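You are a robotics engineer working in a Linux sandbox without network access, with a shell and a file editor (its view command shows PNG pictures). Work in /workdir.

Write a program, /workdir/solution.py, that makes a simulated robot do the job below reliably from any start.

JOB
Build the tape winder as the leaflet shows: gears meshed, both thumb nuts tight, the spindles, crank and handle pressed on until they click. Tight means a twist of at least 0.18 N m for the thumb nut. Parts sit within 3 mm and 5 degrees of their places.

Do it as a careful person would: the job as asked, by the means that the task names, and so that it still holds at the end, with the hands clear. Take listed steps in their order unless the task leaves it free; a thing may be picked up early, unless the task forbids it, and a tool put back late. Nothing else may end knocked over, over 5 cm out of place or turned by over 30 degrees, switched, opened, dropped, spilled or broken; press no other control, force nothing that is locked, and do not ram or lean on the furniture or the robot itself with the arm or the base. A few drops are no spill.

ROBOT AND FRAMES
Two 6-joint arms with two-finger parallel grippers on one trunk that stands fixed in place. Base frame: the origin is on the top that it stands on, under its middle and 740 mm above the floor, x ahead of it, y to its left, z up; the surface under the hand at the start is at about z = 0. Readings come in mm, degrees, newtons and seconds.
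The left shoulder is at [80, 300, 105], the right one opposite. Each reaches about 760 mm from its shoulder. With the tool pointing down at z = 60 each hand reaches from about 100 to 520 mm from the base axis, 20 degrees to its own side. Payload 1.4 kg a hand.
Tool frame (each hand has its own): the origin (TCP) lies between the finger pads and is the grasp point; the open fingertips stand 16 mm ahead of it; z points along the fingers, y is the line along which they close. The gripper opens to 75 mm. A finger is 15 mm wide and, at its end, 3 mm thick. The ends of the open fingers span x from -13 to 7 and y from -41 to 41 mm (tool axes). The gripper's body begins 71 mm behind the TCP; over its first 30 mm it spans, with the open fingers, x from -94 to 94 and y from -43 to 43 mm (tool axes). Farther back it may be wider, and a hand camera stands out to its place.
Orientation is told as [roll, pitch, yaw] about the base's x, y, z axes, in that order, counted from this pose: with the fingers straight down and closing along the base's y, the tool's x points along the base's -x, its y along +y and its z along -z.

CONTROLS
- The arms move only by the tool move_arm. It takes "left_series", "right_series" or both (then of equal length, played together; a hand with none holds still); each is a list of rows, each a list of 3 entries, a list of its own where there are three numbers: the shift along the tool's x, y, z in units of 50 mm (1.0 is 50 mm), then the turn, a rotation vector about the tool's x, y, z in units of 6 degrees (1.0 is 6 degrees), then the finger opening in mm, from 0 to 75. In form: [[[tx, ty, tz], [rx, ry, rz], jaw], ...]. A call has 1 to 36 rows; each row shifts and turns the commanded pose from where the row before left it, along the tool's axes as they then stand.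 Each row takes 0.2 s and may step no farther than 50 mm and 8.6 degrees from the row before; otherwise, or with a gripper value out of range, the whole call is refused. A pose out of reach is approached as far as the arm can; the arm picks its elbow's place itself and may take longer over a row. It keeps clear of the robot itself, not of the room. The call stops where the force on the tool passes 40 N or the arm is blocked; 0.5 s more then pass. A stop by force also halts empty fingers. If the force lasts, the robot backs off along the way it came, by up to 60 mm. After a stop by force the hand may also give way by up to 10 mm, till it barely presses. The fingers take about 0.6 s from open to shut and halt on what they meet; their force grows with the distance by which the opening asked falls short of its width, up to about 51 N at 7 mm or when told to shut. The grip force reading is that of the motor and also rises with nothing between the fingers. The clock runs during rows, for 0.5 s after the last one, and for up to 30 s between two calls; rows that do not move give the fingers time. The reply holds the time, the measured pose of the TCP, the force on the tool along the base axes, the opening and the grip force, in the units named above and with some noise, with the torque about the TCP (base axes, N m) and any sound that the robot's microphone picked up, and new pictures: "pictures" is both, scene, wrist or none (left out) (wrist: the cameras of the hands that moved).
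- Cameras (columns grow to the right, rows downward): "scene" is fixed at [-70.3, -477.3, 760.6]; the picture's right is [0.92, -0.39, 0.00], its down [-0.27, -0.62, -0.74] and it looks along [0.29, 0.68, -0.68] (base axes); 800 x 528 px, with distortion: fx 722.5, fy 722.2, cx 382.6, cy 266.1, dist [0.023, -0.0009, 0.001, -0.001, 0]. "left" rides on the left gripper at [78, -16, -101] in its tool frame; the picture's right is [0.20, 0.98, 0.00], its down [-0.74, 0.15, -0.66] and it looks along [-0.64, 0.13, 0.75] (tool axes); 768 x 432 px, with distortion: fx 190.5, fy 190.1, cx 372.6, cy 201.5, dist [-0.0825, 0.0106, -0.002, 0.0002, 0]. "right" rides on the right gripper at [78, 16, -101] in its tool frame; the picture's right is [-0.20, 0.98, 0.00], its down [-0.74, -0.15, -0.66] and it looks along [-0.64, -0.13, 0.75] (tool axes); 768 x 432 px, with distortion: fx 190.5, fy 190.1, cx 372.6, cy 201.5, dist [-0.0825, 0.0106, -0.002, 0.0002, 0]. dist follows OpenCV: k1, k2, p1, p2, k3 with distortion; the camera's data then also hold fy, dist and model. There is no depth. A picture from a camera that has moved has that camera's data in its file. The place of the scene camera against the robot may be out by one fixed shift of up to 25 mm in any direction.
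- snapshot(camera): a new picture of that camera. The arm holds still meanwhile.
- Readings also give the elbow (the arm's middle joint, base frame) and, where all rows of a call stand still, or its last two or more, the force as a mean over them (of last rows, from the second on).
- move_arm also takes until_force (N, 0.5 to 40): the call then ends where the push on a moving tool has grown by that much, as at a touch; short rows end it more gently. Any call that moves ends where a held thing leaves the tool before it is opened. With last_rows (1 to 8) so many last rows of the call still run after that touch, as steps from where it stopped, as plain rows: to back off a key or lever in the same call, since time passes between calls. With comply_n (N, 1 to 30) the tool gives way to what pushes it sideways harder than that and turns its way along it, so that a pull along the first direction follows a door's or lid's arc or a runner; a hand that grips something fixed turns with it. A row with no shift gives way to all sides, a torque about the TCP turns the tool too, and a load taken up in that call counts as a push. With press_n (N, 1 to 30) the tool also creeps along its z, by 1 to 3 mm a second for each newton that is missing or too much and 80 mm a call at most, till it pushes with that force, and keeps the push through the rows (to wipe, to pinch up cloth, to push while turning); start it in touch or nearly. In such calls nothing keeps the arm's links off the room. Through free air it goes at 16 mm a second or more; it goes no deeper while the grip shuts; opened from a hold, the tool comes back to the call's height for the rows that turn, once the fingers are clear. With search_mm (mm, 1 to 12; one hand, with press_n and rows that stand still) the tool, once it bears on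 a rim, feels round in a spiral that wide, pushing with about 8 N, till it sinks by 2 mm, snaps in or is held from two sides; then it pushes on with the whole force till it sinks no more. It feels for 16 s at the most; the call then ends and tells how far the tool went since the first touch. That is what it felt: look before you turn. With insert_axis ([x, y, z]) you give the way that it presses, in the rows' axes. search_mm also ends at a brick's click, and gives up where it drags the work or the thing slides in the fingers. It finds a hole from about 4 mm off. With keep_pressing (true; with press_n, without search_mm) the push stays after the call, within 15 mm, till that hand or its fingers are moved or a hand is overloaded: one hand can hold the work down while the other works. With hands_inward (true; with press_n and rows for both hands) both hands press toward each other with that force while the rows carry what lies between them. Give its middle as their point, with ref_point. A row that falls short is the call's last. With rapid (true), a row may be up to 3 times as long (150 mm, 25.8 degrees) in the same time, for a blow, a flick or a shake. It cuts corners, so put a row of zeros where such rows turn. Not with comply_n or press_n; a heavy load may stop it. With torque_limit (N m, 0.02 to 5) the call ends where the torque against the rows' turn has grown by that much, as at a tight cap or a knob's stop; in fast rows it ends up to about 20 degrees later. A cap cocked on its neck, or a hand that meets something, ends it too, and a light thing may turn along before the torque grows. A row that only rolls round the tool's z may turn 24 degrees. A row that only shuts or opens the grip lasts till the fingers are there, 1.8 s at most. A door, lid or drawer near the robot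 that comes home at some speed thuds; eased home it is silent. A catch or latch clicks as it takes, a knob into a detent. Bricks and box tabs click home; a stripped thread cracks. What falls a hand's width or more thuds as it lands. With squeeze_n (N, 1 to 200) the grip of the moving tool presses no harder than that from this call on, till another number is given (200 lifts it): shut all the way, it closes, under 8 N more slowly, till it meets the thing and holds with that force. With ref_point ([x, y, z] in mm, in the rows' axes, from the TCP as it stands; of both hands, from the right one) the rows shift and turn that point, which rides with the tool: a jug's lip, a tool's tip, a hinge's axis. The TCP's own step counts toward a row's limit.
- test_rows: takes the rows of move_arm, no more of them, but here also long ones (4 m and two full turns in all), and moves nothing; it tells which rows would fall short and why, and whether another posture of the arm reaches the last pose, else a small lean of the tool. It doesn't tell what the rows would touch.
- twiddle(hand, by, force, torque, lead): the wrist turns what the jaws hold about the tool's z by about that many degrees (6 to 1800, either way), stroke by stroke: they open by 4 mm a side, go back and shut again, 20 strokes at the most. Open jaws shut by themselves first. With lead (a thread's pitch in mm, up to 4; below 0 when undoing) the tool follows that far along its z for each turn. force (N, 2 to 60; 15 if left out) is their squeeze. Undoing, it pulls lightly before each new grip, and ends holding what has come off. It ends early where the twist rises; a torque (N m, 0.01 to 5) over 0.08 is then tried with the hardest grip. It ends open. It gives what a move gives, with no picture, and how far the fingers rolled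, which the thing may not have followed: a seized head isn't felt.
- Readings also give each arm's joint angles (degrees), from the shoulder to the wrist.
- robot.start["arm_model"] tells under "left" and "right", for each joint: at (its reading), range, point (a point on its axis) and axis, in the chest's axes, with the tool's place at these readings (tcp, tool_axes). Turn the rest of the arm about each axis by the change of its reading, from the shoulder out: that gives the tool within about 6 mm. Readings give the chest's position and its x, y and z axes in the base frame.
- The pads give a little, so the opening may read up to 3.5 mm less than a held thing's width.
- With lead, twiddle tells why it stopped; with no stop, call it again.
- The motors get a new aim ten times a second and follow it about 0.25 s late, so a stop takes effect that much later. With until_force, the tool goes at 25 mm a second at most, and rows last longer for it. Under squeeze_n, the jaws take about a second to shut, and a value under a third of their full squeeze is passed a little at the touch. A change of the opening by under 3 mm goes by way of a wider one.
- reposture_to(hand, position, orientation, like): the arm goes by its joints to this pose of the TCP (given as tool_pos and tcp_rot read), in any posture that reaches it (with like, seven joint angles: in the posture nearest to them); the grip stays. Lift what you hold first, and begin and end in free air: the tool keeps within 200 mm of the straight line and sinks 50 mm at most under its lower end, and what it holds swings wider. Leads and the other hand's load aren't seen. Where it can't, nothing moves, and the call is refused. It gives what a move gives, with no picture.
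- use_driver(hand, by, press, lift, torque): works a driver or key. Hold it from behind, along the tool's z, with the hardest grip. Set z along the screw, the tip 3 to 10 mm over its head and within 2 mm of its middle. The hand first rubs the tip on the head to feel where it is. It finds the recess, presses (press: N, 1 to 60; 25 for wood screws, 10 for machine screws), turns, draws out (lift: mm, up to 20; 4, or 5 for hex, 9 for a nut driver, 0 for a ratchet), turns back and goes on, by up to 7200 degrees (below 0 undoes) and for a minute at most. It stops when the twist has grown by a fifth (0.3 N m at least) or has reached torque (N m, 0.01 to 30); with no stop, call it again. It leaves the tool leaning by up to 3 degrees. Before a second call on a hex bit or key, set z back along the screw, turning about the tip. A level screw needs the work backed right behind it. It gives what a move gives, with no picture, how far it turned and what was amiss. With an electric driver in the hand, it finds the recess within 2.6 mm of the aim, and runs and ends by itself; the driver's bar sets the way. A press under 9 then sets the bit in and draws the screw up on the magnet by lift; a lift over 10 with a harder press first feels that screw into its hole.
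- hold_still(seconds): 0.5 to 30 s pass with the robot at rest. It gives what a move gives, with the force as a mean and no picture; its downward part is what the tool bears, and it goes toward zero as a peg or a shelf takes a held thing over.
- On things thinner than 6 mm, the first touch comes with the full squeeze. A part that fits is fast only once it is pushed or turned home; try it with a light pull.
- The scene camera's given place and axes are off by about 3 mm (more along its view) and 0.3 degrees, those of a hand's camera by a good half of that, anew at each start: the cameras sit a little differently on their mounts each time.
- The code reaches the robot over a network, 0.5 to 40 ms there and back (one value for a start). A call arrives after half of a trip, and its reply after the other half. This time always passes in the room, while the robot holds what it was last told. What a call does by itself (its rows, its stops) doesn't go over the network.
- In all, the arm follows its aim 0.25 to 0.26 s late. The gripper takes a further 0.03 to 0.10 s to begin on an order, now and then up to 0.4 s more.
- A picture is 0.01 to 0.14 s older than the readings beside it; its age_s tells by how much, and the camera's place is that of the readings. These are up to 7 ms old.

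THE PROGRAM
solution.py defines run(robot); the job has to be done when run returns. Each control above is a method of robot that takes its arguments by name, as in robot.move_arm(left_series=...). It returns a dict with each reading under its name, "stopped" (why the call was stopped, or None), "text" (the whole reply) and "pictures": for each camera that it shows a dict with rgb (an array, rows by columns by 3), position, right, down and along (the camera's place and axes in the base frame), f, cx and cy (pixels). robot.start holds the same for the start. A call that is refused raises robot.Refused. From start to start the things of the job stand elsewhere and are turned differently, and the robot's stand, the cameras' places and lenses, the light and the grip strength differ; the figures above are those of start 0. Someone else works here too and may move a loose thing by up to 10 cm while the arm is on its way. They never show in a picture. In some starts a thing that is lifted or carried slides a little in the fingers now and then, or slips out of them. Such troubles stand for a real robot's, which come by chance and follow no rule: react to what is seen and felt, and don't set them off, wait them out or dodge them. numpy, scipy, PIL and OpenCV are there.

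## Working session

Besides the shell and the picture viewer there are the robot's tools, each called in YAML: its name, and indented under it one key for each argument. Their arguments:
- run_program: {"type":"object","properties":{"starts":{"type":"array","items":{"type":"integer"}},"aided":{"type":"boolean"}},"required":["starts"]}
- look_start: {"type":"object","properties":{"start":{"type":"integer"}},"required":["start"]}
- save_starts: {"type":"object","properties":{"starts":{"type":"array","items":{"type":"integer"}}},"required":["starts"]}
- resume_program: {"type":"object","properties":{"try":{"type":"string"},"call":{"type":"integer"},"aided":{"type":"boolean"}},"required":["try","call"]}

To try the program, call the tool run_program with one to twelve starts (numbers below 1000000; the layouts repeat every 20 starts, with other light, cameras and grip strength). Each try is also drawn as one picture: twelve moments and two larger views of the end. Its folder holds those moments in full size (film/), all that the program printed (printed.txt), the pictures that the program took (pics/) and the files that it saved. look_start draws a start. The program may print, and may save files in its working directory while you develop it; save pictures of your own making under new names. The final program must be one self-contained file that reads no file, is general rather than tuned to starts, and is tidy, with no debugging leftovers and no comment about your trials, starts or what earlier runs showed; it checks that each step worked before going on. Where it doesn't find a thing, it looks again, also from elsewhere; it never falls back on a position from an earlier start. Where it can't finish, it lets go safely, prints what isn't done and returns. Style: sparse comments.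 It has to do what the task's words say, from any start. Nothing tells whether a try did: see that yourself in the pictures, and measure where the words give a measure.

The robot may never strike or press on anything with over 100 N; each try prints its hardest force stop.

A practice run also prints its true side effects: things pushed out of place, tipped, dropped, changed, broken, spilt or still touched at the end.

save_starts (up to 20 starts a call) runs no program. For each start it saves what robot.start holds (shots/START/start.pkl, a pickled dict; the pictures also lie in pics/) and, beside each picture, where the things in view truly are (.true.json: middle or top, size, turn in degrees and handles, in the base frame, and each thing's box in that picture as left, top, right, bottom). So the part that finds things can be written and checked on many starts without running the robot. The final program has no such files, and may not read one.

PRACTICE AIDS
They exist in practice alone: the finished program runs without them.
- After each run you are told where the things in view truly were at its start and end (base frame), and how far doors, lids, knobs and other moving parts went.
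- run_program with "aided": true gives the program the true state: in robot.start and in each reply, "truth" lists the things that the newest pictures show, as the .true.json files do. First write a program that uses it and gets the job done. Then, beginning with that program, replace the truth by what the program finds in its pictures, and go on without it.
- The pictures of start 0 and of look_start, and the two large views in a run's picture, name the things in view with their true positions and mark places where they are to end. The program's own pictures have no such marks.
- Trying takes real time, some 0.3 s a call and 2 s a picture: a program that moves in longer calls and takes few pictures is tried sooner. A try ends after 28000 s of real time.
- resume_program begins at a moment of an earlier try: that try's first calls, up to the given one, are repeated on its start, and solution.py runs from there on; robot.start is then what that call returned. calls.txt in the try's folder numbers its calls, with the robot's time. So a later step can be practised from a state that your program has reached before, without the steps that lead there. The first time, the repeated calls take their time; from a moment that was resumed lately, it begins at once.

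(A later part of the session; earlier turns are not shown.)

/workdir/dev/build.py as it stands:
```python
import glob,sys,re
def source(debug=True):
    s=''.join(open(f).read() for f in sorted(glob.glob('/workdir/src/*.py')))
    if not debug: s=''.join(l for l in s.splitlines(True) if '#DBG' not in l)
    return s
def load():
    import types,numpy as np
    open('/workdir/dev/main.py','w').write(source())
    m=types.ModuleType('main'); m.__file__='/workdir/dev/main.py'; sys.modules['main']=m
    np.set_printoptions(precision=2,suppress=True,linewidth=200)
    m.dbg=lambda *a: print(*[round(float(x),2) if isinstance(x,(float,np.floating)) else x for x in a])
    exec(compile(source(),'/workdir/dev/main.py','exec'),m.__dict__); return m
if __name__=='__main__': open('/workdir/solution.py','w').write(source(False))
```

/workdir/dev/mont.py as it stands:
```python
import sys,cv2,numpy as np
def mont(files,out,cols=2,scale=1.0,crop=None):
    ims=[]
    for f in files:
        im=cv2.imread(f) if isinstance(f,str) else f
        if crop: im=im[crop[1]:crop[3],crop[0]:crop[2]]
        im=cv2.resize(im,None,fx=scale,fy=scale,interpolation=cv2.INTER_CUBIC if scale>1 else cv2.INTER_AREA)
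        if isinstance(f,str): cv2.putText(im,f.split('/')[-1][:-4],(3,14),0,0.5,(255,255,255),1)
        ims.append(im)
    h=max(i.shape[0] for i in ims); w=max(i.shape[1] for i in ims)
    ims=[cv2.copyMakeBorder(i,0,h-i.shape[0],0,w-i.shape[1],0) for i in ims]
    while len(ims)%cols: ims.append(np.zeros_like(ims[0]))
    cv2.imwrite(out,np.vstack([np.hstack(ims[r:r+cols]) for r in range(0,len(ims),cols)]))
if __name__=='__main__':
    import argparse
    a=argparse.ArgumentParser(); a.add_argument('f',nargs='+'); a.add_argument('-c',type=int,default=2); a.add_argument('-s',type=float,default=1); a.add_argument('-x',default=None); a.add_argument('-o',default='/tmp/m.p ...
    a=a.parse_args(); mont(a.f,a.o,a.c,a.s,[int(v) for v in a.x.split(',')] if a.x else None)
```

View /tmp/m.png

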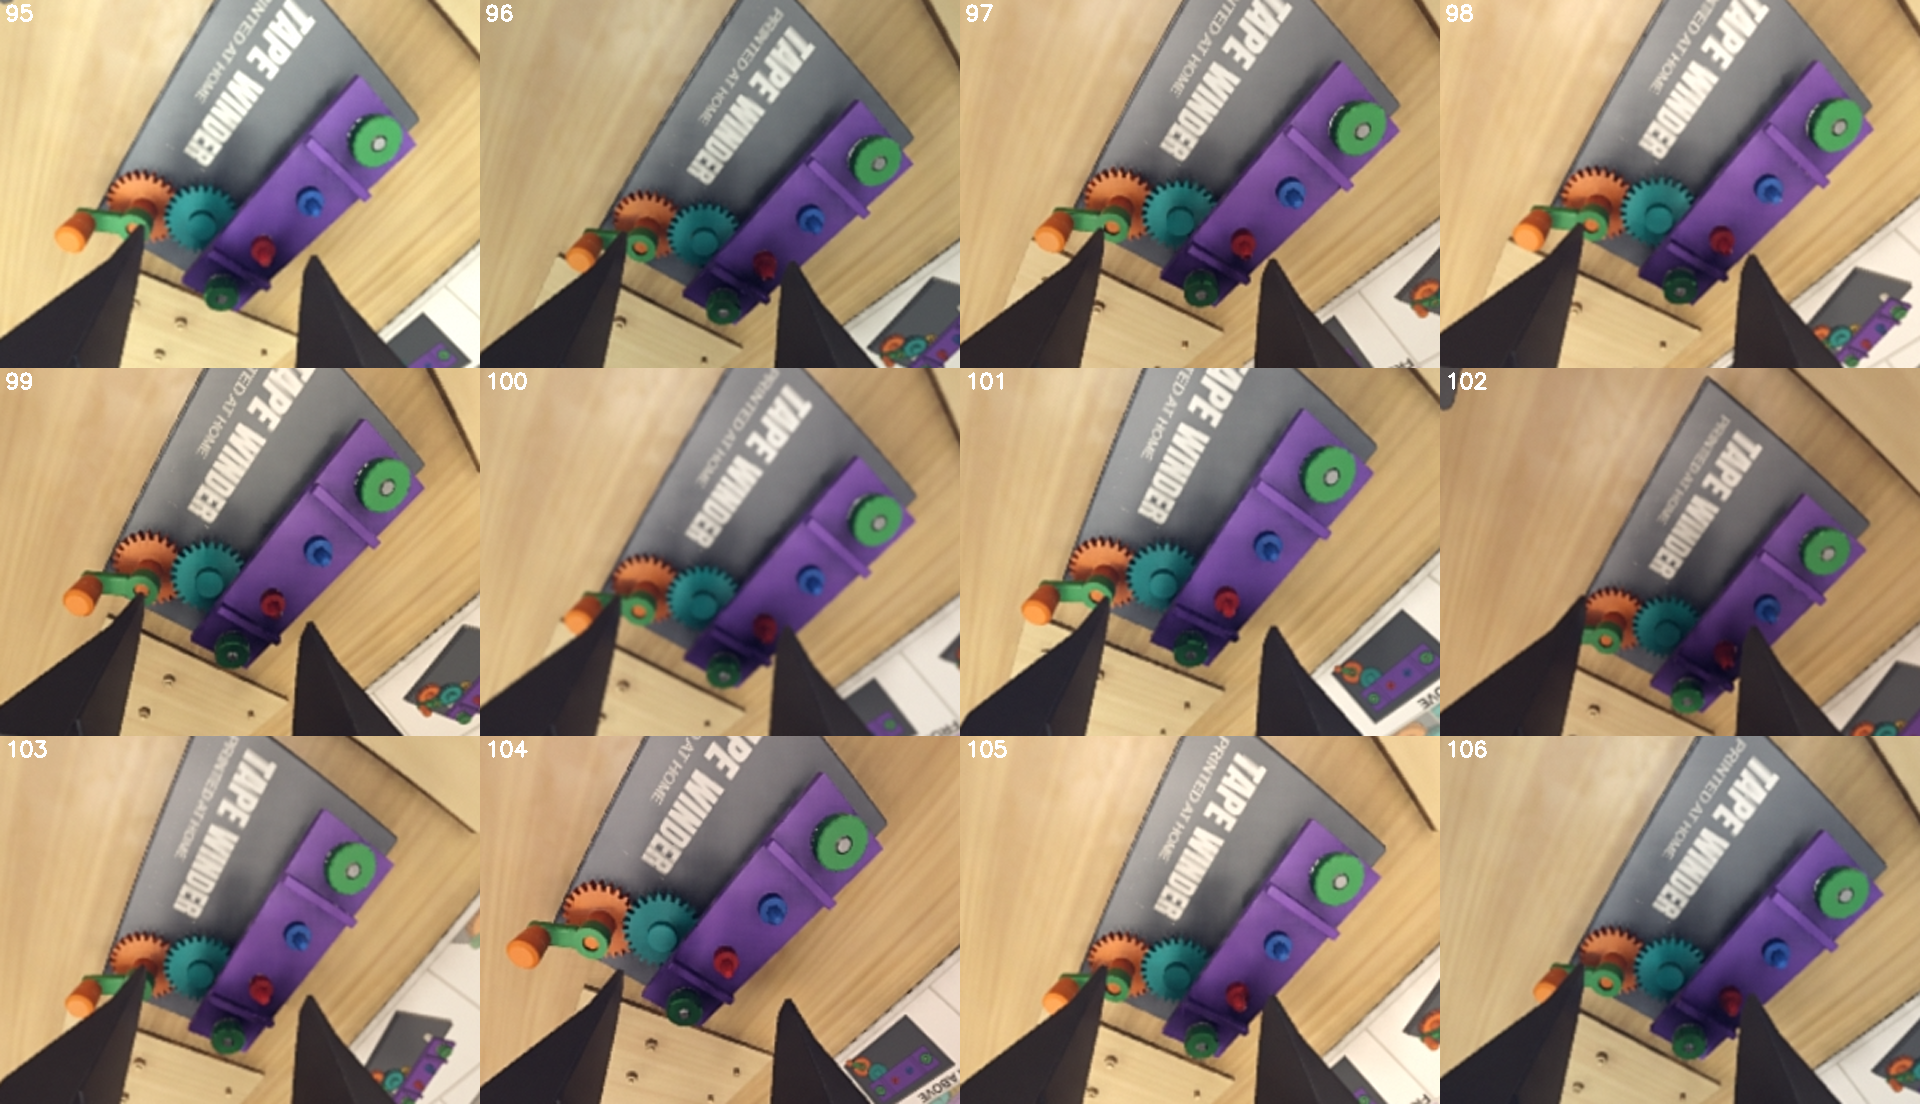

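run_program:
  starts: [107,108,109,110,111,112,113,114,2315,40716,123457,777778]
  aided: false

```text
start 107: the program ran to its end; ended at 404 s after 168 calls; force stops 0; side effects: none; picture: runs/030_start107/film.png
truly, at the start (base frame, mm): winder base middle [305.0, 200.0, 38.0], turned -90.0 degrees; ball bearing middle [239.0, 17.0, 19.0], turned -90.0 degrees; ball bearing middle [239.0, -45.0, 19.0], turned -90.0 degrees; ball bearing middle [239.0, -107.0, 19.0], turned -90.0 degrees; crank gear middle [224.0, 529.0, 28.0], turned -92.0 degrees; double gear middle [219.0, 409.0, 23.0], turned -92.0 degrees; spindle gear middle [292.0, 401.0, 32.0], turned -92.0 degrees; cassette deck middle [365.0, 463.0, 26.0], turned -92.0 degrees; pillar middle [401.0, 17.0, 26.0], turned -90.0 degrees; washer middle [293.0, 17.0, 19.0], turned -90.0 degrees; pillar middle [401.0, -45.0, 26.0], turned -90.0 degrees; washer middle [293.0, -45.0, 19.0], turned -90.0 degrees; thumb nut middle [347.0, 17.0, 16.0], turned -90.0 degrees; thumb nut middle [347.0, -45.0, 16.0], turned -90.0 degrees; drive spindle middle [293.0, -107.0, 20.0], turned -90.0 degrees; idler spindle middle [347.0, -107.0, 20.0], turned -90.0 degrees
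truly, at the end (base frame, mm): winder base middle [305.0, 200.0, 38.0], turned -90.0 degrees; ball bearing middle [239.0, 17.0, 19.0], turned -90.0 degrees; ball bearing middle [239.0, -45.0, 19.0], turned -90.0 degrees; ball bearing middle [239.0, -107.0, 19.0], turned -90.0 degrees; crank gear middle [224.0, 529.0, 28.0], turned -92.0 degrees; cassette deck middle [365.0, 463.0, 26.0], turned -92.0 degrees; pillar middle [401.0, 17.0, 26.0], turned -90.0 degrees; washer middle [293.0, 17.0, 19.0], turned -90.0 degrees; pillar middle [401.0, -45.0, 26.0], turned -90.0 degrees; washer middle [293.0, -45.0, 19.0], turned -90.0 degrees; thumb nut middle [347.0, 17.0, 16.0], turned -90.0 degrees; thumb nut middle [347.0, -45.0, 16.0], turned -90.0 degrees; drive spindle middle [293.0, -107.0, 20.0], turned -90.0 degrees; idler spindle middle [347.0, -107.0, 20.0], turned -90.0 degrees; crank arm middle [297.0, 511.0, 19.0], turned -92.0 degrees; crank handle middle [401.0, -107.0, 22.0], turned -90.0 degrees
bearing: the base is nowhere in sight
bearing: the base is nowhere in sight
bearing: the base is nowhere in sight
bearing: the base is nowhere in sight
bearing: the base is nowhere in sight
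bearing: the base is nowhere in sight
bearing: the base is nowhere in sight
bearing: the base is nowhere in sight
bearing: the base is nowhere in sight
bearing: the base is nowhere in sight
Stopped: the bearing is not in place. Not done: bearing, bearing, bearing, spindle gear, crank gear, double gear, pillar, pillar, deck, washer, washer, thumb nut, thumb nut, idler spindle, drive spindle, crank, handle.

start 108: the program ran to its end; ended at 1170 s after 401 calls; force stops 0; side effects: none; picture: runs/030_start108/film.png
truly, at the start (base frame, mm): winder base middle [262.0, 193.0, 38.0], turned -94.0 degrees; ball bearing middle [239.0, 17.0, 19.0], turned -90.0 degrees; ball bearing middle [239.0, -45.0, 19.0], turned -90.0 degrees; crank gear middle [220.0, 520.0, 28.0], turned -96.0 degrees; double gear middle [207.0, 401.0, 23.0], turned -96.0 degrees; spindle gear middle [279.0, 388.0, 32.0], turned -96.0 degrees; cassette deck middle [356.0, 445.0, 26.0], turned -96.0 degrees; pillar middle [401.0, 17.0, 26.0], turned -90.0 degrees; washer middle [293.0, 17.0, 19.0], turned -90.0 degrees; pillar middle [401.0, -45.0, 26.0], turned -90.0 degrees; washer middle [293.0, -45.0, 19.0], turned -90.0 degrees; thumb nut middle [347.0, 17.0, 16.0], turned -90.0 degrees; thumb nut middle [347.0, -45.0, 16.0], turned -90.0 degrees; drive spindle middle [293.0, -107.0, 20.0], turned -90.0 degrees; idler spindle middle [347.0, -107.0, 20.0], turned -90.0 degrees; crank arm middle [291.0, 497.0, 19.0], turned -96.0 degrees
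truly, at the end (base frame, mm): winder base middle [263.0, 193.0, 38.0], turned -94.0 degrees; crank gear middle [214.0, 132.0, 37.0], turned -29.0 degrees; double gear middle [253.0, 151.0, 32.0], turned -95.0 degrees; spindle gear middle [292.0, 169.0, 41.0], turned -64.0 degrees; cassette deck middle [293.0, 191.0, 58.0], turned -94.0 degrees; washer middle [288.0, 123.0, 59.0], turned -143.0 degrees; pillar middle [298.0, 258.0, 33.0], turned -53.0 degrees; thumb nut middle [288.0, 123.0, 67.0], turned -162.0 degrees; thumb nut middle [297.0, 258.0, 67.0], turned -80.0 degrees; drive spindle middle [292.0, 169.0, 69.0], turned -6.0 degrees; idler spindle middle [294.0, 212.0, 69.0], turned -119.0 degrees; crank arm middle [200.0, 125.0, 56.0], turned -154.0 degrees; crank handle middle [182.0, 116.0, 67.0], turned -149.0 degrees; pink record cloth middle [634.0, -244.0, 15.0]; winder parts board middle [322.0, -44.0, 11.0], turned -90.0 degrees; gear board middle [281.0, 453.0, 9.0], turned -96.0 degrees
crank gear: it is not where it was
thumb nut: tightened with 0.33 N m
thumb nut: tightened with 0.33 N m
crank: it does not go on
Not seen in place at the end: handle.

start 109: the program ran to its end; ended at 1149 s after 400 calls; force stops 0; side effects: none; picture: runs/030_start109/film.png
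truly, at the start (base frame, mm): winder base middle [273.0, 186.0, 38.0], turned -90.0 degrees; ball bearing middle [237.0, 8.0, 19.0], turned -90.0 degrees; ball bearing middle [237.0, -54.0, 19.0], turned -90.0 degrees; ball bearing middle [238.0, -116.0, 19.0], turned -90.0 degrees; crank gear middle [260.0, 544.0, 28.0], turned -103.0 degrees; double gear middle [233.0, 427.0, 23.0], turned -103.0 degrees; spindle gear middle [303.0, 405.0, 32.0], turned -103.0 degrees; cassette deck middle [385.0, 453.0, 26.0], turned -103.0 degrees; pillar middle [399.0, 9.0, 26.0], turned -90.0 degrees; washer middle [291.0, 8.0, 19.0], turned -90.0 degrees; pillar middle [399.0, -53.0, 26.0], turned -90.0 degrees; washer middle [291.0, -54.0, 19.0], turned -90.0 degrees; thumb nut middle [345.0, 9.0, 16.0], turned -90.0 degrees; thumb nut middle [345.0, -53.0, 16.0], turned -90.0 degrees; drive spindle middle [292.0, -116.0, 20.0], turned -90.0 degrees; idler spindle middle [346.0, -115.0, 20.0], turned -90.0 degrees
truly, at the end (base frame, mm): winder base middle [273.0, 186.0, 38.0], turned -90.0 degrees; crank gear middle [229.0, 121.0, 37.0], turned -7.0 degrees; double gear middle [266.0, 144.0, 32.0], turned 175.0 degrees; spindle gear middle [304.0, 164.0, 41.0], turned -67.0 degrees; cassette deck middle [303.0, 186.0, 58.0], turned -90.0 degrees; pillar middle [303.0, 118.0, 33.0], turned -6.0 degrees; washer middle [304.0, 118.0, 59.0], turned -126.0 degrees; pillar middle [303.0, 254.0, 33.0], turned -51.0 degrees; washer middle [304.0, 254.0, 59.0], turned -124.0 degrees; thumb nut middle [303.0, 118.0, 67.0], turned -91.0 degrees; thumb nut middle [303.0, 254.0, 67.0], turned -60.0 degrees; drive spindle middle [304.0, 164.0, 69.0], turned 10.0 degrees; idler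 spindle middle [303.0, 208.0, 69.0], turned -120.0 degrees; crank arm middle [215.0, 113.0, 56.0], turned -149.0 degrees; crank handle middle [198.0, 103.0, 67.0], turned -148.0 degrees; pink record cloth middle [634.0, -244.0, 15.0]
double gear: it does not go on
thumb nut: it does not go on
thumb nut: tightened with 0.32 N m
thumb nut: tightened with 0.33 N m
The tape winder is built.

start 110: the program ran to its end; ended at 1110 s after 404 calls; force stops 0; side effects: none; picture: runs/030_start110/film.png
truly, at the start (base frame, mm): winder base middle [305.0, 200.0, 38.0], turned -90.0 degrees; ball bearing middle [239.0, 17.0, 19.0], turned -90.0 degrees; ball bearing middle [239.0, -45.0, 19.0], turned -90.0 degrees; ball bearing middle [239.0, -107.0, 19.0], turned -90.0 degrees; crank gear middle [237.0, 532.0, 28.0], turned -101.0 degrees; double gear middle [214.0, 415.0, 23.0], turned -101.0 degrees; spindle gear middle [285.0, 396.0, 32.0], turned -101.0 degrees; cassette deck middle [366.0, 446.0, 26.0], turned -101.0 degrees; pillar middle [401.0, 17.0, 26.0], turned -90.0 degrees; washer middle [293.0, 17.0, 19.0], turned -90.0 degrees; pillar middle [401.0, -45.0, 26.0], turned -90.0 degrees; washer middle [293.0, -45.0, 19.0], turned -90.0 degrees; thumb nut middle [347.0, 17.0, 16.0], turned -90.0 degrees; thumb nut middle [347.0, -45.0, 16.0], turned -90.0 degrees; drive spindle middle [293.0, -107.0, 20.0], turned -90.0 degrees; idler spindle middle [347.0, -107.0, 20.0], turned -90.0 degrees
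truly, at the end (base frame, mm): winder base middle [306.0, 200.0, 38.0], turned -90.0 degrees; crank gear middle [260.0, 137.0, 37.0], turned -17.0 degrees; double gear middle [298.0, 159.0, 32.0], turned -105.0 degrees; cassette deck middle [336.0, 200.0, 58.0], turned -91.0 degrees; pillar middle [335.0, 133.0, 33.0], turned -163.0 degrees; washer middle [335.0, 133.0, 59.0], turned -136.0 degrees; pillar middle [336.0, 268.0, 33.0], turned -52.0 degrees; washer middle [337.0, 268.0, 59.0], turned -123.0 degrees; thumb nut middle [335.0, 132.0, 67.0], turned -154.0 degrees; thumb nut middle [336.0, 268.0, 67.0], turned 124.0 degrees; drive spindle middle [336.0, 178.0, 69.0], turned 15.0 degrees; idler spindle middle [336.0, 222.0, 69.0], turned -115.0 degrees; crank arm middle [247.0, 129.0, 56.0], turned -150.0 degrees; crank handle middle [231.0, 120.0, 68.0], turned 61.0 degrees; pink record cloth middle [634.0, -244.0, 15.0]; winder parts board middle [320.0, -45.0, 11.0], turned -90.0 degrees
washer: it does not go on
thumb nut: tightened with 0.40 N m
thumb nut: tightened with 0.36 N m
The tape winder is built.

start 111: the program ran to its end; ended at 1141 s after 415 calls; force stops 0; side effects: none; picture: runs/030_start111/film.png
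truly, at the start (base frame, mm): winder base middle [266.0, 185.0, 38.0], turned -87.0 degrees; ball bearing middle [239.0, 17.0, 19.0], turned -90.0 degrees; ball bearing middle [239.0, -45.0, 19.0], turned -90.0 degrees; ball bearing middle [239.0, -107.0, 19.0], turned -90.0 degrees; crank gear middle [230.0, 532.0, 28.0], turned -95.0 degrees; double gear middle [220.0, 412.0, 23.0], turned -95.0 degrees; spindle gear middle [292.0, 401.0, 32.0], turned -95.0 degrees; cassette deck middle [367.0, 459.0, 26.0], turned -95.0 degrees; pillar middle [401.0, 17.0, 26.0], turned -90.0 degrees; washer middle [293.0, 17.0, 19.0], turned -90.0 degrees; pillar middle [401.0, -45.0, 26.0], turned -90.0 degrees; washer middle [293.0, -45.0, 19.0], turned -90.0 degrees; thumb nut middle [347.0, 17.0, 16.0], turned -90.0 degrees; thumb nut middle [347.0, -45.0, 16.0], turned -90.0 degrees; drive spindle middle [293.0, -107.0, 20.0], turned -90.0 degrees; idler spindle middle [347.0, -107.0, 20.0], turned -90.0 degrees
truly, at the end (base frame, mm): winder base middle [266.0, 185.0, 38.0], turned -87.0 degrees; crank gear middle [226.0, 119.0, 37.0], turned -12.0 degrees; double gear middle [262.0, 143.0, 32.0], turned -35.0 degrees; cassette deck middle [296.0, 187.0, 58.0], turned -87.0 degrees; pillar middle [300.0, 119.0, 33.0], turned -168.0 degrees; washer middle [300.0, 119.0, 59.0], turned -130.0 degrees; pillar middle [292.0, 255.0, 33.0], turned -56.0 degrees; washer middle [292.0, 255.0, 59.0], turned -126.0 degrees; thumb nut middle [300.0, 119.0, 67.0], turned -160.0 degrees; thumb nut middle [292.0, 254.0, 67.0], turned -160.0 degrees; drive spindle middle [298.0, 165.0, 69.0], turned 19.0 degrees; idler spindle middle [295.0, 208.0, 69.0], turned -105.0 degrees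; crank arm middle [213.0, 110.0, 56.0], turned -147.0 degrees; crank handle middle [196.0, 99.0, 67.0], turned 66.0 degrees; pink record cloth middle [634.0, -244.0, 15.0]; winder parts board middle [320.0, -45.0, 11.0], turned -90.0 degrees
thumb nut: it does not go on
thumb nut: tightened with 0.33 N m
thumb nut: it does not go on
thumb nut: tightened with 0.36 N m
The tape winder is built.

start 112: the program ran to its end; ended at 1196 s after 437 calls; force stops 0; side effects: none; picture: runs/030_start112/film.png
truly, at the start (base frame, mm): winder base middle [305.0, 200.0, 38.0], turned -90.0 degrees; ball bearing middle [239.0, 17.0, 19.0], turned -90.0 degrees; ball bearing middle [239.0, -45.0, 19.0], turned -90.0 degrees; ball bearing middle [239.0, -107.0, 19.0], turned -90.0 degrees; crank gear middle [248.0, 506.0, 28.0], turned -95.0 degrees; double gear middle [238.0, 387.0, 23.0], turned -95.0 degrees; spindle gear middle [310.0, 376.0, 32.0], turned -95.0 degrees; cassette deck middle [386.0, 435.0, 26.0], turned -95.0 degrees; pillar middle [401.0, 17.0, 26.0], turned -90.0 degrees; washer middle [293.0, 17.0, 19.0], turned -90.0 degrees; pillar middle [401.0, -45.0, 26.0], turned -90.0 degrees; washer middle [293.0, -45.0, 19.0], turned -90.0 degrees; thumb nut middle [347.0, 17.0, 16.0], turned -90.0 degrees; thumb nut middle [347.0, -45.0, 16.0], turned -90.0 degrees; drive spindle middle [293.0, -107.0, 20.0], turned -90.0 degrees; idler spindle middle [347.0, -107.0, 20.0], turned -90.0 degrees
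truly, at the end (base frame, mm): winder base middle [305.0, 200.0, 38.0], turned -90.0 degrees; crank gear middle [262.0, 136.0, 37.0], turned 10.0 degrees; double gear middle [299.0, 158.0, 32.0], turned -79.0 degrees; cassette deck middle [335.0, 201.0, 58.0], turned -90.0 degrees; pillar middle [335.0, 133.0, 33.0], turned -162.0 degrees; washer middle [335.0, 133.0, 59.0], turned -132.0 degrees; washer middle [335.0, 268.0, 59.0], turned -123.0 degrees; thumb nut middle [335.0, 132.0, 67.0], turned -151.0 degrees; thumb nut middle [335.0, 268.0, 67.0], turned 123.0 degrees; drive spindle middle [336.0, 179.0, 69.0], turned 4.0 degrees; idler spindle middle [335.0, 222.0, 69.0], turned -115.0 degrees; crank arm middle [248.0, 127.0, 56.0], turned -149.0 degrees; crank handle middle [231.0, 117.0, 67.0], turned 59.0 degrees; pink record cloth middle [634.0, -244.0, 15.0]; winder parts board middle [320.0, -45.0, 11.0], turned -90.0 degrees; leaflet middle [592.0, 206.0, 133.0], turned -92.0 degrees
double gear: it does not go on
deck: it does not go on
thumb nut: tightened with 0.32 N m
thumb nut: tightened with 0.32 N m
crank: it does not go on
The tape winder is built.

start 113: the program ran to its end; ended at 1248 s after 459 calls; force stops 0; side effects: none; picture: runs/030_start113/film.png
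truly, at the start (base frame, mm): winder base middle [305.0, 200.0, 38.0], turned -90.0 degrees; ball bearing middle [239.0, 17.0, 19.0], turned -90.0 degrees; ball bearing middle [239.0, -45.0, 19.0], turned -90.0 degrees; ball bearing middle [239.0, -107.0, 19.0], turned -90.0 degrees; crank gear middle [224.0, 524.0, 28.0], turned -98.0 degrees; double gear middle [207.0, 405.0, 23.0], turned -98.0 degrees; spindle gear middle [279.0, 390.0, 32.0], turned -98.0 degrees; cassette deck middle [357.0, 444.0, 26.0], turned -98.0 degrees; pillar middle [401.0, 17.0, 26.0], turned -90.0 degrees; washer middle [293.0, 17.0, 19.0], turned -90.0 degrees; pillar middle [401.0, -45.0, 26.0], turned -90.0 degrees; washer middle [293.0, -45.0, 19.0], turned -90.0 degrees; thumb nut middle [347.0, 17.0, 16.0], turned -90.0 degrees; thumb nut middle [347.0, -45.0, 16.0], turned -90.0 degrees; drive spindle middle [293.0, -107.0, 20.0], turned -90.0 degrees; idler spindle middle [347.0, -107.0, 20.0], turned -90.0 degrees
truly, at the end (base frame, mm): winder base middle [305.0, 201.0, 38.0], turned -90.0 degrees; crank gear middle [260.0, 136.0, 37.0], turned -17.0 degrees; double gear middle [298.0, 159.0, 32.0], turned -102.0 degrees; cassette deck middle [335.0, 200.0, 58.0], turned -91.0 degrees; pillar middle [335.0, 133.0, 33.0], turned -2.0 degrees; washer middle [335.0, 133.0, 59.0], turned -135.0 degrees; thumb nut middle [335.0, 132.0, 67.0], turned -153.0 degrees; thumb nut middle [336.0, 268.0, 67.0], turned 124.0 degrees; drive spindle middle [336.0, 179.0, 69.0], turned 14.0 degrees; idler spindle middle [336.0, 221.0, 69.0], turned -132.0 degrees; crank arm middle [246.0, 128.0, 55.0], turned -150.0 degrees; crank handle middle [229.0, 119.0, 67.0], turned 59.0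 degrees; pink record cloth middle [634.0, -244.0, 15.0]; winder parts board middle [320.0, -44.0, 11.0], turned -90.0 degrees; leaflet middle [590.0, 253.0, 133.0], turned -89.0 degrees; gear board middle [283.0, 455.0, 9.0], turned -98.0 degrees
bearing: it does not go on
washer: it does not go on
thumb nut: tightened with 0.34 N m
thumb nut: tightened with 0.32 N m
crank: it does not go on
The tape winder is built.

start 114: the program ran to its end; ended at 1139 s after 401 calls; force stops 0; side effects: none; picture: runs/030_start114/film.png
truly, at the start (base frame, mm): winder base middle [305.0, 200.0, 38.0], turned -90.0 degrees; ball bearing middle [239.0, 17.0, 19.0], turned -90.0 degrees; ball bearing middle [239.0, -45.0, 19.0], turned -90.0 degrees; ball bearing middle [239.0, -107.0, 19.0], turned -90.0 degrees; crank gear middle [272.0, 535.0, 28.0], turned -99.0 degrees; double gear middle [253.0, 417.0, 23.0], turned -99.0 degrees; spindle gear middle [325.0, 400.0, 32.0], turned -99.0 degrees; cassette deck middle [404.0, 454.0, 26.0], turned -99.0 degrees; pillar middle [401.0, 17.0, 26.0], turned -90.0 degrees; washer middle [293.0, 17.0, 19.0], turned -90.0 degrees; pillar middle [401.0, -45.0, 26.0], turned -90.0 degrees; washer middle [293.0, -45.0, 19.0], turned -90.0 degrees; thumb nut middle [347.0, 17.0, 16.0], turned -90.0 degrees; thumb nut middle [347.0, -45.0, 16.0], turned -90.0 degrees; drive spindle middle [293.0, -107.0, 20.0], turned -90.0 degrees; idler spindle middle [347.0, -107.0, 20.0], turned -90.0 degrees
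truly, at the end (base frame, mm): winder base middle [305.0, 200.0, 38.0], turned -90.0 degrees; crank gear middle [261.0, 136.0, 37.0], turned -12.0 degrees; double gear middle [298.0, 158.0, 32.0], turned -87.0 degrees; cassette deck middle [335.0, 201.0, 58.0], turned -90.0 degrees; washer middle [335.0, 133.0, 59.0], turned -134.0 degrees; thumb nut middle [335.0, 132.0, 67.0], turned -152.0 degrees; thumb nut middle [335.0, 268.0, 67.0], turned -76.0 degrees; drive spindle middle [336.0, 179.0, 69.0], turned 1.0 degrees; idler spindle middle [335.0, 222.0, 69.0], turned -114.0 degrees; crank arm middle [248.0, 127.0, 56.0], turned -149.0 degrees; crank handle middle [231.0, 117.0, 67.0], turned -124.0 degrees; pink record cloth middle [634.0, -244.0, 15.0]; winder parts board middle [321.0, -46.0, 11.0], turned -90.0 degrees; leaflet middle [596.0, 209.0, 133.0], turned -91.0 degrees; gear board middle [330.0, 465.0, 9.0], turned -99.0 degrees
thumb nut: tightened with 0.33 N m
thumb nut: tightened with 0.32 N m
handle: it does not go on
The tape winder is built.

start 2315: the program ran to its end; ended at 1165 s after 419 calls; force stops 0; side effects: none; picture: runs/030_start2315/film.png
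truly, at the start (base frame, mm): winder base middle [265.0, 187.0, 38.0], turned -97.0 degrees; ball bearing middle [239.0, 17.0, 19.0], turned -90.0 degrees; ball bearing middle [239.0, -45.0, 19.0], turned -90.0 degrees; ball bearing middle [239.0, -107.0, 19.0], turned -90.0 degrees; crank gear middle [252.0, 501.0, 28.0], turned -90.0 degrees; double gear middle [251.0, 381.0, 23.0], turned -90.0 degrees; spindle gear middle [324.0, 375.0, 32.0], turned -90.0 degrees; cassette deck middle [394.0, 439.0, 26.0], turned -90.0 degrees; pillar middle [401.0, 17.0, 26.0], turned -90.0 degrees; washer middle [293.0, 17.0, 19.0], turned -90.0 degrees; pillar middle [401.0, -45.0, 26.0], turned -90.0 degrees; washer middle [293.0, -45.0, 19.0], turned -90.0 degrees; thumb nut middle [347.0, 17.0, 16.0], turned -90.0 degrees; thumb nut middle [347.0, -45.0, 16.0], turned -90.0 degrees; drive spindle middle [293.0, -107.0, 20.0], turned -90.0 degrees; idler spindle middle [347.0, -107.0, 20.0], turned -90.0 degrees
truly, at the end (base frame, mm): winder base middle [265.0, 187.0, 38.0], turned -97.0 degrees; crank gear middle [213.0, 129.0, 37.0], turned -8.0 degrees; double gear middle [253.0, 146.0, 32.0], turned -92.0 degrees; cassette deck middle [295.0, 183.0, 58.0], turned -98.0 degrees; washer middle [286.0, 116.0, 59.0], turned -142.0 degrees; thumb nut middle [286.0, 116.0, 67.0], turned -159.0 degrees; thumb nut middle [304.0, 250.0, 67.0], turned -78.0 degrees; drive spindle middle [293.0, 162.0, 69.0], turned 127.0 degrees; idler spindle middle [298.0, 204.0, 69.0], turned -121.0 degrees; crank arm middle [199.0, 123.0, 56.0], turned -157.0 degrees; crank handle middle [181.0, 115.0, 67.0], turned -149.0 degrees; pink record cloth middle [634.0, -244.0, 15.0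]; winder parts board middle [321.0, -44.0, 11.0], turned -90.0 degrees; gear board middle [319.0, 440.0, 9.0], turned -90.0 degrees; leaflet middle [594.0, 241.0, 133.0], turned -85.0 degrees
thumb nut: tightened with 0.34 N m
thumb nut: tightened with 0.30 N m
drive spindle: it does not go on
crank: it does not go on
The tape winder is built.

start 40716: the program ran to its end; ended at 1188 s after 436 calls; force stops 0; side effects: none; picture: runs/030_start40716/film.png
truly, at the start (base frame, mm): winder base middle [305.0, 200.0, 38.0], turned -90.0 degrees; ball bearing middle [239.0, 17.0, 19.0], turned -90.0 degrees; ball bearing middle [239.0, -45.0, 19.0], turned -90.0 degrees; ball bearing middle [239.0, -107.0, 19.0], turned -90.0 degrees; crank gear middle [250.0, 530.0, 28.0], turned -94.0 degrees; double gear middle [242.0, 411.0, 23.0], turned -94.0 degrees; spindle gear middle [314.0, 401.0, 32.0], turned -94.0 degrees; cassette deck middle [388.0, 461.0, 26.0], turned -94.0 degrees; pillar middle [401.0, 17.0, 26.0], turned -90.0 degrees; washer middle [293.0, 17.0, 19.0], turned -90.0 degrees; pillar middle [401.0, -45.0, 26.0], turned -90.0 degrees; washer middle [293.0, -45.0, 19.0], turned -90.0 degrees; thumb nut middle [347.0, 17.0, 16.0], turned -90.0 degrees; thumb nut middle [347.0, -45.0, 16.0], turned -90.0 degrees; drive spindle middle [293.0, -107.0, 20.0], turned -90.0 degrees; idler spindle middle [347.0, -107.0, 20.0], turned -90.0 degrees
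truly, at the end (base frame, mm): winder base middle [306.0, 200.0, 38.0], turned -90.0 degrees; crank gear middle [262.0, 136.0, 37.0], turned -10.0 degrees; double gear middle [299.0, 159.0, 32.0], turned -92.0 degrees; cassette deck middle [336.0, 200.0, 58.0], turned -91.0 degrees; pillar middle [335.0, 133.0, 33.0], turned -163.0 degrees; washer middle [336.0, 132.0, 59.0], turned -136.0 degrees; washer middle [336.0, 268.0, 59.0], turned -122.0 degrees; thumb nut middle [335.0, 132.0, 67.0], turned -90.0 degrees; thumb nut middle [336.0, 268.0, 67.0], turned 123.0 degrees; drive spindle middle [336.0, 178.0, 69.0], turned 1.0 degrees; idler spindle middle [336.0, 222.0, 69.0], turned -115.0 degrees; crank arm middle [248.0, 128.0, 56.0], turned -150.0 degrees; crank handle middle [231.0, 119.0, 67.0], turned 61.0 degrees; pink record cloth middle [634.0, -244.0, 15.0]; winder parts board middle [320.0, -45.0, 11.0], turned -90.0 degrees; leaflet middle [596.0, 169.0, 133.0], turned -91.0 degrees
washer: it does not go on
thumb nut: it does not go on
thumb nut: tightened with 0.38 N m
thumb nut: tightened with 0.36 N m
crank: it does not go on
The tape winder is built.

start 123457: the program ran to its end; ended at 1154 s after 405 calls; force stops 0; side effects: none; picture: runs/030_start123457/film.png
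truly, at the start (base frame, mm): winder base middle [305.0, 200.0, 38.0], turned -90.0 degrees; ball bearing middle [239.0, 17.0, 19.0], turned -90.0 degrees; ball bearing middle [239.0, -45.0, 19.0], turned -90.0 degrees; ball bearing middle [239.0, -107.0, 19.0], turned -90.0 degrees; crank gear middle [244.0, 516.0, 28.0], turned -90.0 degrees; double gear middle [243.0, 396.0, 23.0], turned -90.0 degrees; spindle gear middle [316.0, 390.0, 32.0], turned -90.0 degrees; cassette deck middle [387.0, 455.0, 26.0], turned -90.0 degrees; pillar middle [401.0, 17.0, 26.0], turned -90.0 degrees; washer middle [293.0, 17.0, 19.0], turned -90.0 degrees; pillar middle [401.0, -45.0, 26.0], turned -90.0 degrees; washer middle [293.0, -45.0, 19.0], turned -90.0 degrees; thumb nut middle [347.0, 17.0, 16.0], turned -90.0 degrees; thumb nut middle [347.0, -45.0, 16.0], turned -90.0 degrees; drive spindle middle [293.0, -107.0, 20.0], turned -90.0 degrees; idler spindle middle [347.0, -107.0, 20.0], turned -90.0 degrees
truly, at the end (base frame, mm): winder base middle [305.0, 200.0, 38.0], turned -90.0 degrees; crank gear middle [261.0, 135.0, 37.0], turned 16.0 degrees; double gear middle [298.0, 158.0, 32.0], turned -86.0 degrees; cassette deck middle [335.0, 200.0, 58.0], turned -90.0 degrees; thumb nut middle [335.0, 132.0, 67.0], turned -151.0 degrees; thumb nut middle [335.0, 268.0, 67.0], turned 121.0 degrees; drive spindle middle [336.0, 179.0, 69.0], turned -5.0 degrees; idler spindle middle [335.0, 222.0, 69.0], turned -116.0 degrees; crank arm middle [247.0, 127.0, 56.0], turned -150.0 degrees; crank handle middle [230.0, 118.0, 67.0], turned 57.0 degrees; pink record cloth middle [634.0, -244.0, 15.0]; winder parts board middle [320.0, -45.0, 11.0], turned -90.0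 degrees; leaflet middle [593.0, 224.0, 133.0], turned -90.0 degrees; gear board middle [312.0, 455.0, 9.0], turned -90.0 degrees
bearing: it does not go on
double gear: it does not go on
thumb nut: tightened with 0.38 N m
thumb nut: tightened with 0.36 N m
The tape winder is built.

start 777778: the program ran to its end; ended at 1260 s after 454 calls; force stops 0; side effects: none; picture: runs/030_start777778/film.png
truly, at the start (base frame, mm): winder base middle [305.0, 200.0, 38.0], turned -90.0 degrees; ball bearing middle [239.0, 17.0, 19.0], turned -90.0 degrees; ball bearing middle [239.0, -45.0, 19.0], turned -90.0 degrees; ball bearing middle [239.0, -107.0, 19.0], turned -90.0 degrees; crank gear middle [258.0, 522.0, 28.0], turned -90.0 degrees; double gear middle [257.0, 402.0, 23.0], turned -90.0 degrees; spindle gear middle [330.0, 397.0, 32.0], turned -90.0 degrees; cassette deck middle [401.0, 462.0, 26.0], turned -90.0 degrees; pillar middle [401.0, 17.0, 26.0], turned -90.0 degrees; washer middle [293.0, 17.0, 19.0], turned -90.0 degrees; pillar middle [401.0, -45.0, 26.0], turned -90.0 degrees; washer middle [293.0, -45.0, 19.0], turned -90.0 degrees; thumb nut middle [347.0, 17.0, 16.0], turned -90.0 degrees; thumb nut middle [347.0, -45.0, 16.0], turned -90.0 degrees; drive spindle middle [293.0, -107.0, 20.0], turned -90.0 degrees; idler spindle middle [347.0, -107.0, 20.0], turned -90.0 degrees
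truly, at the end (base frame, mm): winder base middle [305.0, 200.0, 38.0], turned -90.0 degrees; crank gear middle [260.0, 136.0, 37.0], turned 0.0 degrees; double gear middle [298.0, 158.0, 32.0], turned -17.0 degrees; spindle gear middle [335.0, 178.0, 41.0], turned -26.0 degrees; cassette deck middle [335.0, 200.0, 58.0], turned -91.0 degrees; pillar middle [334.0, 132.0, 33.0], turned -162.0 degrees; washer middle [334.0, 132.0, 59.0], turned -136.0 degrees; pillar middle [335.0, 268.0, 33.0], turned -52.0 degrees; washer middle [336.0, 268.0, 59.0], turned -122.0 degrees; thumb nut middle [334.0, 132.0, 67.0], turned -152.0 degrees; thumb nut middle [335.0, 268.0, 67.0], turned 126.0 degrees; drive spindle middle [335.0, 178.0, 69.0], turned 29.0 degrees; idler spindle middle [335.0, 221.0, 69.0], turned 29.0 degrees; crank arm middle [246.0, 128.0, 55.0], turned -151.0 degrees; crank handle middle [229.0, 118.0, 67.0], turned 57.0 degrees; pink record cloth middle [634.0, -244.0, 15.0]
thumb nut: tightened with 0.32 N m
thumb nut: tightened with 0.32 N m
idler spindle: it does not go on
drive spindle: it does not go on
drive spindle: it does not go on
The tape winder is built.
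```

```bash
cd /workdir && ls runs/030_start107/pics | head -24 && cat dev/off.py && cat dev/full.py && python3 - <<'E'
import glob,cv2,numpy as np
fs=sorted(glob.glob('runs/030_start107/pics/*left.png'))
ims=[cv2.imread(f)[:290,84:684] for f in fs[:9]]
for im,f in zip(ims,fs): cv2.putText(im,f[-12:-4],(5,20),0,.7,(255,255,255),2)
cv2.imwrite('/tmp/m.png',np.vstack([np.hstack(ims[i:i+3]) for i in (0,3,6)]))
E
```

```text
000_left.json
000_left.png
000_right.json
000_right.png
000_scene.json
000_scene.png
001_left.json
001_left.png
002_left.json
002_left.png
004_left.json
004_left.png
005_left.json
005_left.png
007_left.json
007_left.png
008_left.json
008_left.png
011_left.json
011_left.png
012_left.json
012_left.png
014_left.json
014_left.png
import sys; sys.path.insert(0,'/workdir/dev')
from harness import *
import harness
from mont import mont
class Fake:
    def __init__(s,start): s.start=start; s.Refused=Exception
def at_ck(run,ck,n=None,C={}):
    if run not in C: C[run]=calls(run)
    st=pickle.load(open(f'/workdir/runs/{run}/ck/{ck:03d}.pkl','rb'))
    b=M.Builder(Fake(st['start'])); restore(b,st)
    v=None
    if n: b.arm.take(C[run][n][2]); v=b.world.view(); v.placed=b.world.arrange(v)
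    return b,v
M.dbg_view=lambda *a:None
def views(run,only=None):
    """(n, view with camera, placed, supports, agreement) for every logged look"""
    C=calls(run); f=open(f'/workdir/runs/{run}/views.pkl','rb'); B=[M.Body(k,i) for i,k in enumerate(M.KIT+[None])]
    while True:
        try: n,T,q,width,pl,su,ag=pickle.load(f)
        except EOFError: return
        if only and n not in only: continue
        r=C[n][2]; p=r['pictures']['left']
        turn=M.Rotation.from_euler('xyz',r['left_tcp_rot'],degrees=True).as_matrix()
        mount=M.inv(M.pose(r['left_tool_pos'],turn@M.DOWN))@M.World.given_camera(r)
        v=M.View(p,q,width,mount); v.T=T; v.n=n; v.run=run
        yield v,{B[i]:X for i,X in pl.items()},{B[i]:x for i,x in su.items()},{B[i]:x for i,x in ag.items()}
import sys; sys.path.insert(0,'/workdir/dev')
from harness import *
from main import run
```

View /tmp/m.png

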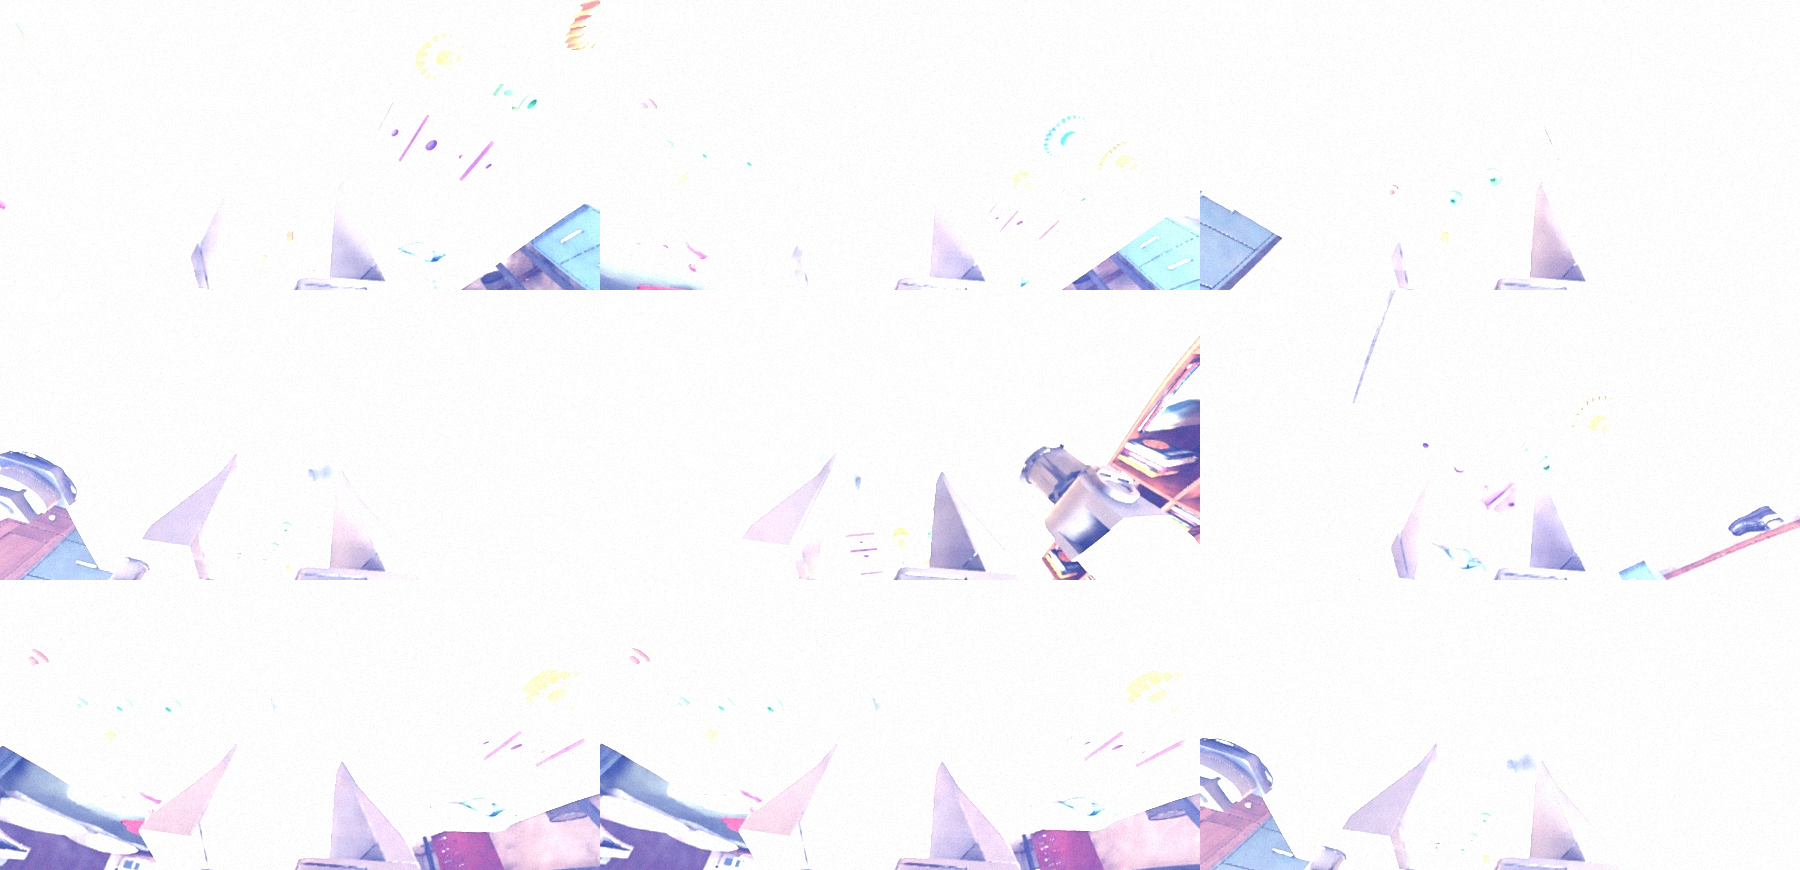

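```bash
cd /workdir && cat dev/harness.py && cat runs/030_start107/pics/001_left.json && ls shots | tr '\n' ' '; ls dev/*.py | tr '\n' ' '
```

```text
import sys,os,pickle,time,json,traceback,cv2,numpy as np
sys.path.insert(0,'/workdir/dev')
import build; from show import overlay
M=build.load()
M.dbg_builder=lambda r:setup(r)
class Spy:
    def __init__(s,robot,n0=0):
        s._r=robot; s.start=robot.start; s.Refused=robot.Refused; s.n=n0; s.f=open('calls.pkl','ab'); s.loud=False
    def __getattr__(s,name):
        f=getattr(s._r,name)
        def call(**kw):
            r=f(**kw); s.n+=1
            pickle.dump((s.n,name,kw,{k:v for k,v in r.items() if k!='pictures'},{c:{k:(v if k!='rgb' else cv2.imencode('.png',v)[1]) for k,v in p.items()} for c,p in r.get('pictures',{}).items()}),s.f); s.f.flush()
            extra=[l for l in r['text'].split('\n') if not l.startswith(('time','left_','right_','chest','left joints','right joints','stops so','truth'))]
            if r['stopped'] or extra or s.loud: M.dbg(f'   [{s.n} t={r["time"]}]',name,{k:v for k,v in kw.items() if 'series' not in k and k not in('pictures','insert_axis')},r['stopped'],'|'.join(extra)[:300],r['left_force'])
            if r.get('pictures') and 'truth' in r: M.dbg('   truth',[(t['name'],t['centre'],t['yaw'],t['tilt']) for t in r['truth'] if t['name'].startswith(('crank','double','spindle'))])
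            return r
        return call
def setup(robot,ck=None):
    log=open('log.txt','a'); S={'n':0}
    def dbg(*a): print(*[round(float(x),2) if isinstance(x,(float,np.floating)) else x for x in a],file=log,flush=True)
    def dbg_view(b,v):
        os.makedirs('ov',exist_ok=True); cv2.imwrite(f'ov/{spy.n:03d}.jpg',overlay(M,b.world,v),[1,92])
        pl=b.world.arrange(v); pickle.dump((spy.n,v.T,v.q,v.width,{o.index:T for o,T in pl.items()},{o.index:s for o,s in v.supports.items()},{o.index:s for o,s in v.agreement.items()}),open('views.pkl','ab'))
        low=' '.join(f'{o.kind.name[:5]}{o.index}:{s:.1f}/{v.agreement.get(o,0):.1f}' for o,s in v.supports.items() if s is not None and (s<.5 or v.agreement.get(o,1)<.3))
        dbg(f'   pic{spy.n} nu',b.world.x[18:21],low)
    M.dbg,M.dbg_view=dbg,dbg_view; M.dbg_rows=lambda a:None
    if ck:
        st=pickle.load(open(ck,'rb')); spy=Spy(robot,st['n']); now=robot.start; spy.start=st['start']; b=M.Builder(spy); restore(b,st); b.arm.take(now)
    else:
        spy=Spy(robot); pickle.dump(robot.start,open('start.pkl','wb')); b=M.Builder(spy)
    def dbg_mark(name):
        os.makedirs('ck',exist_ok=True); pickle.dump(state(b),open(f'ck/{spy.n:03d}.pkl','wb')); dbg(f'== {name} call {spy.n} t={b.arm.reply["time"]} real={time.time()-t0:.0f}')
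    t0=time.time(); M.dbg_mark=dbg_mark
    return b
def enc(v): return ('B',v.index) if isinstance(v,M.Body) else ('L',[enc(x) for x in v]) if isinstance(v,list) else ('D',[(enc(k),enc(x)) for k,x in v.items()]) if isinstance(v,dict) else ('V',v)
def dec(e,B): return B[e[1]] if e[0]=='B' else [dec(x,B) for x in e[1]] if e[0]=='L' else {dec(k,B):dec(x,B) for k,x in e[1]} if e[0]=='D' else (M.TOOL if isinstance(e[1],str) and e[1]=='tool' else e[1])
def state(b):
    w=b.world; f=lambda o,skip:{k:enc(v) for k,v in o.__dict__.items() if k not in skip}
    st={k:v for k,v in b.robot.start.items()}; st['pictures']={'left':{k:v for k,v in st['pictures']['left'].items() if k!='rgb'}}
    return dict(n=b.robot.n,start=st,b=f(b,('robot','arm','world')),w=f(w,('arm','bodies')),a=f(b.arm,('robot','reply')),B=[f(o,('kind',)) for o in w.bodies+[w.fingers]])
def restore(b,st):
    B=b.world.bodies+[b.world.fingers]
    for o,d in [(b,st['b']),(b.world,st['w']),(b.arm,st['a'])]+list(zip(B,st['B'])):
        for k,e in d.items(): setattr(o,k,dec(e,B))
def calls(run):
    f=open(f'/workdir/runs/{run}/calls.pkl','rb'); out={}
    while True:
        try: n,name,kw,r,p=pickle.load(f)
        except EOFError: return out
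        r['pictures']={c:{k:(v if k!='rgb' else cv2.imdecode(v,1)) for k,v in q.items()} for c,q in p.items()}; out[n]=(name,kw,r)
{"position": [191.5, 174.1, 242.5], "right": [-0.2045, 0.9789, -0.0087], "down": [0.7408, 0.1606, 0.6522], "along": [0.6398, 0.127, -0.758], "f": 190.5, "cx": 372.6, "cy": 201.5, "fy": 190.1, "dist": [-0.0825, 0.0106, -0.002, 0.0002, 0], "model": "radial", "age_s": 0.027}0 1 10 11 12 13 14 15 16 17 18 19 2 3 4 5 6 7 8 9 dev/ba.py dev/build.py dev/col.py dev/col2.py dev/drift.py dev/ed.py dev/exp_mesh_nut.py dev/exp_tight.py dev/f_job_024.py dev/full.py dev/geo.py dev/harness.py dev/inhand.py dev/kin.py dev/lab.py dev/lag.py dev/lag2.py dev/main.py dev/model.py dev/mont.py dev/off.py dev/ovs.py dev/plot.py dev/replay.py dev/shape.py dev/show.py dev/slid.py dev/stats.py dev/t1.py dev/vis.py dev/x0.py dev/x1.py dev/x2.py 
```

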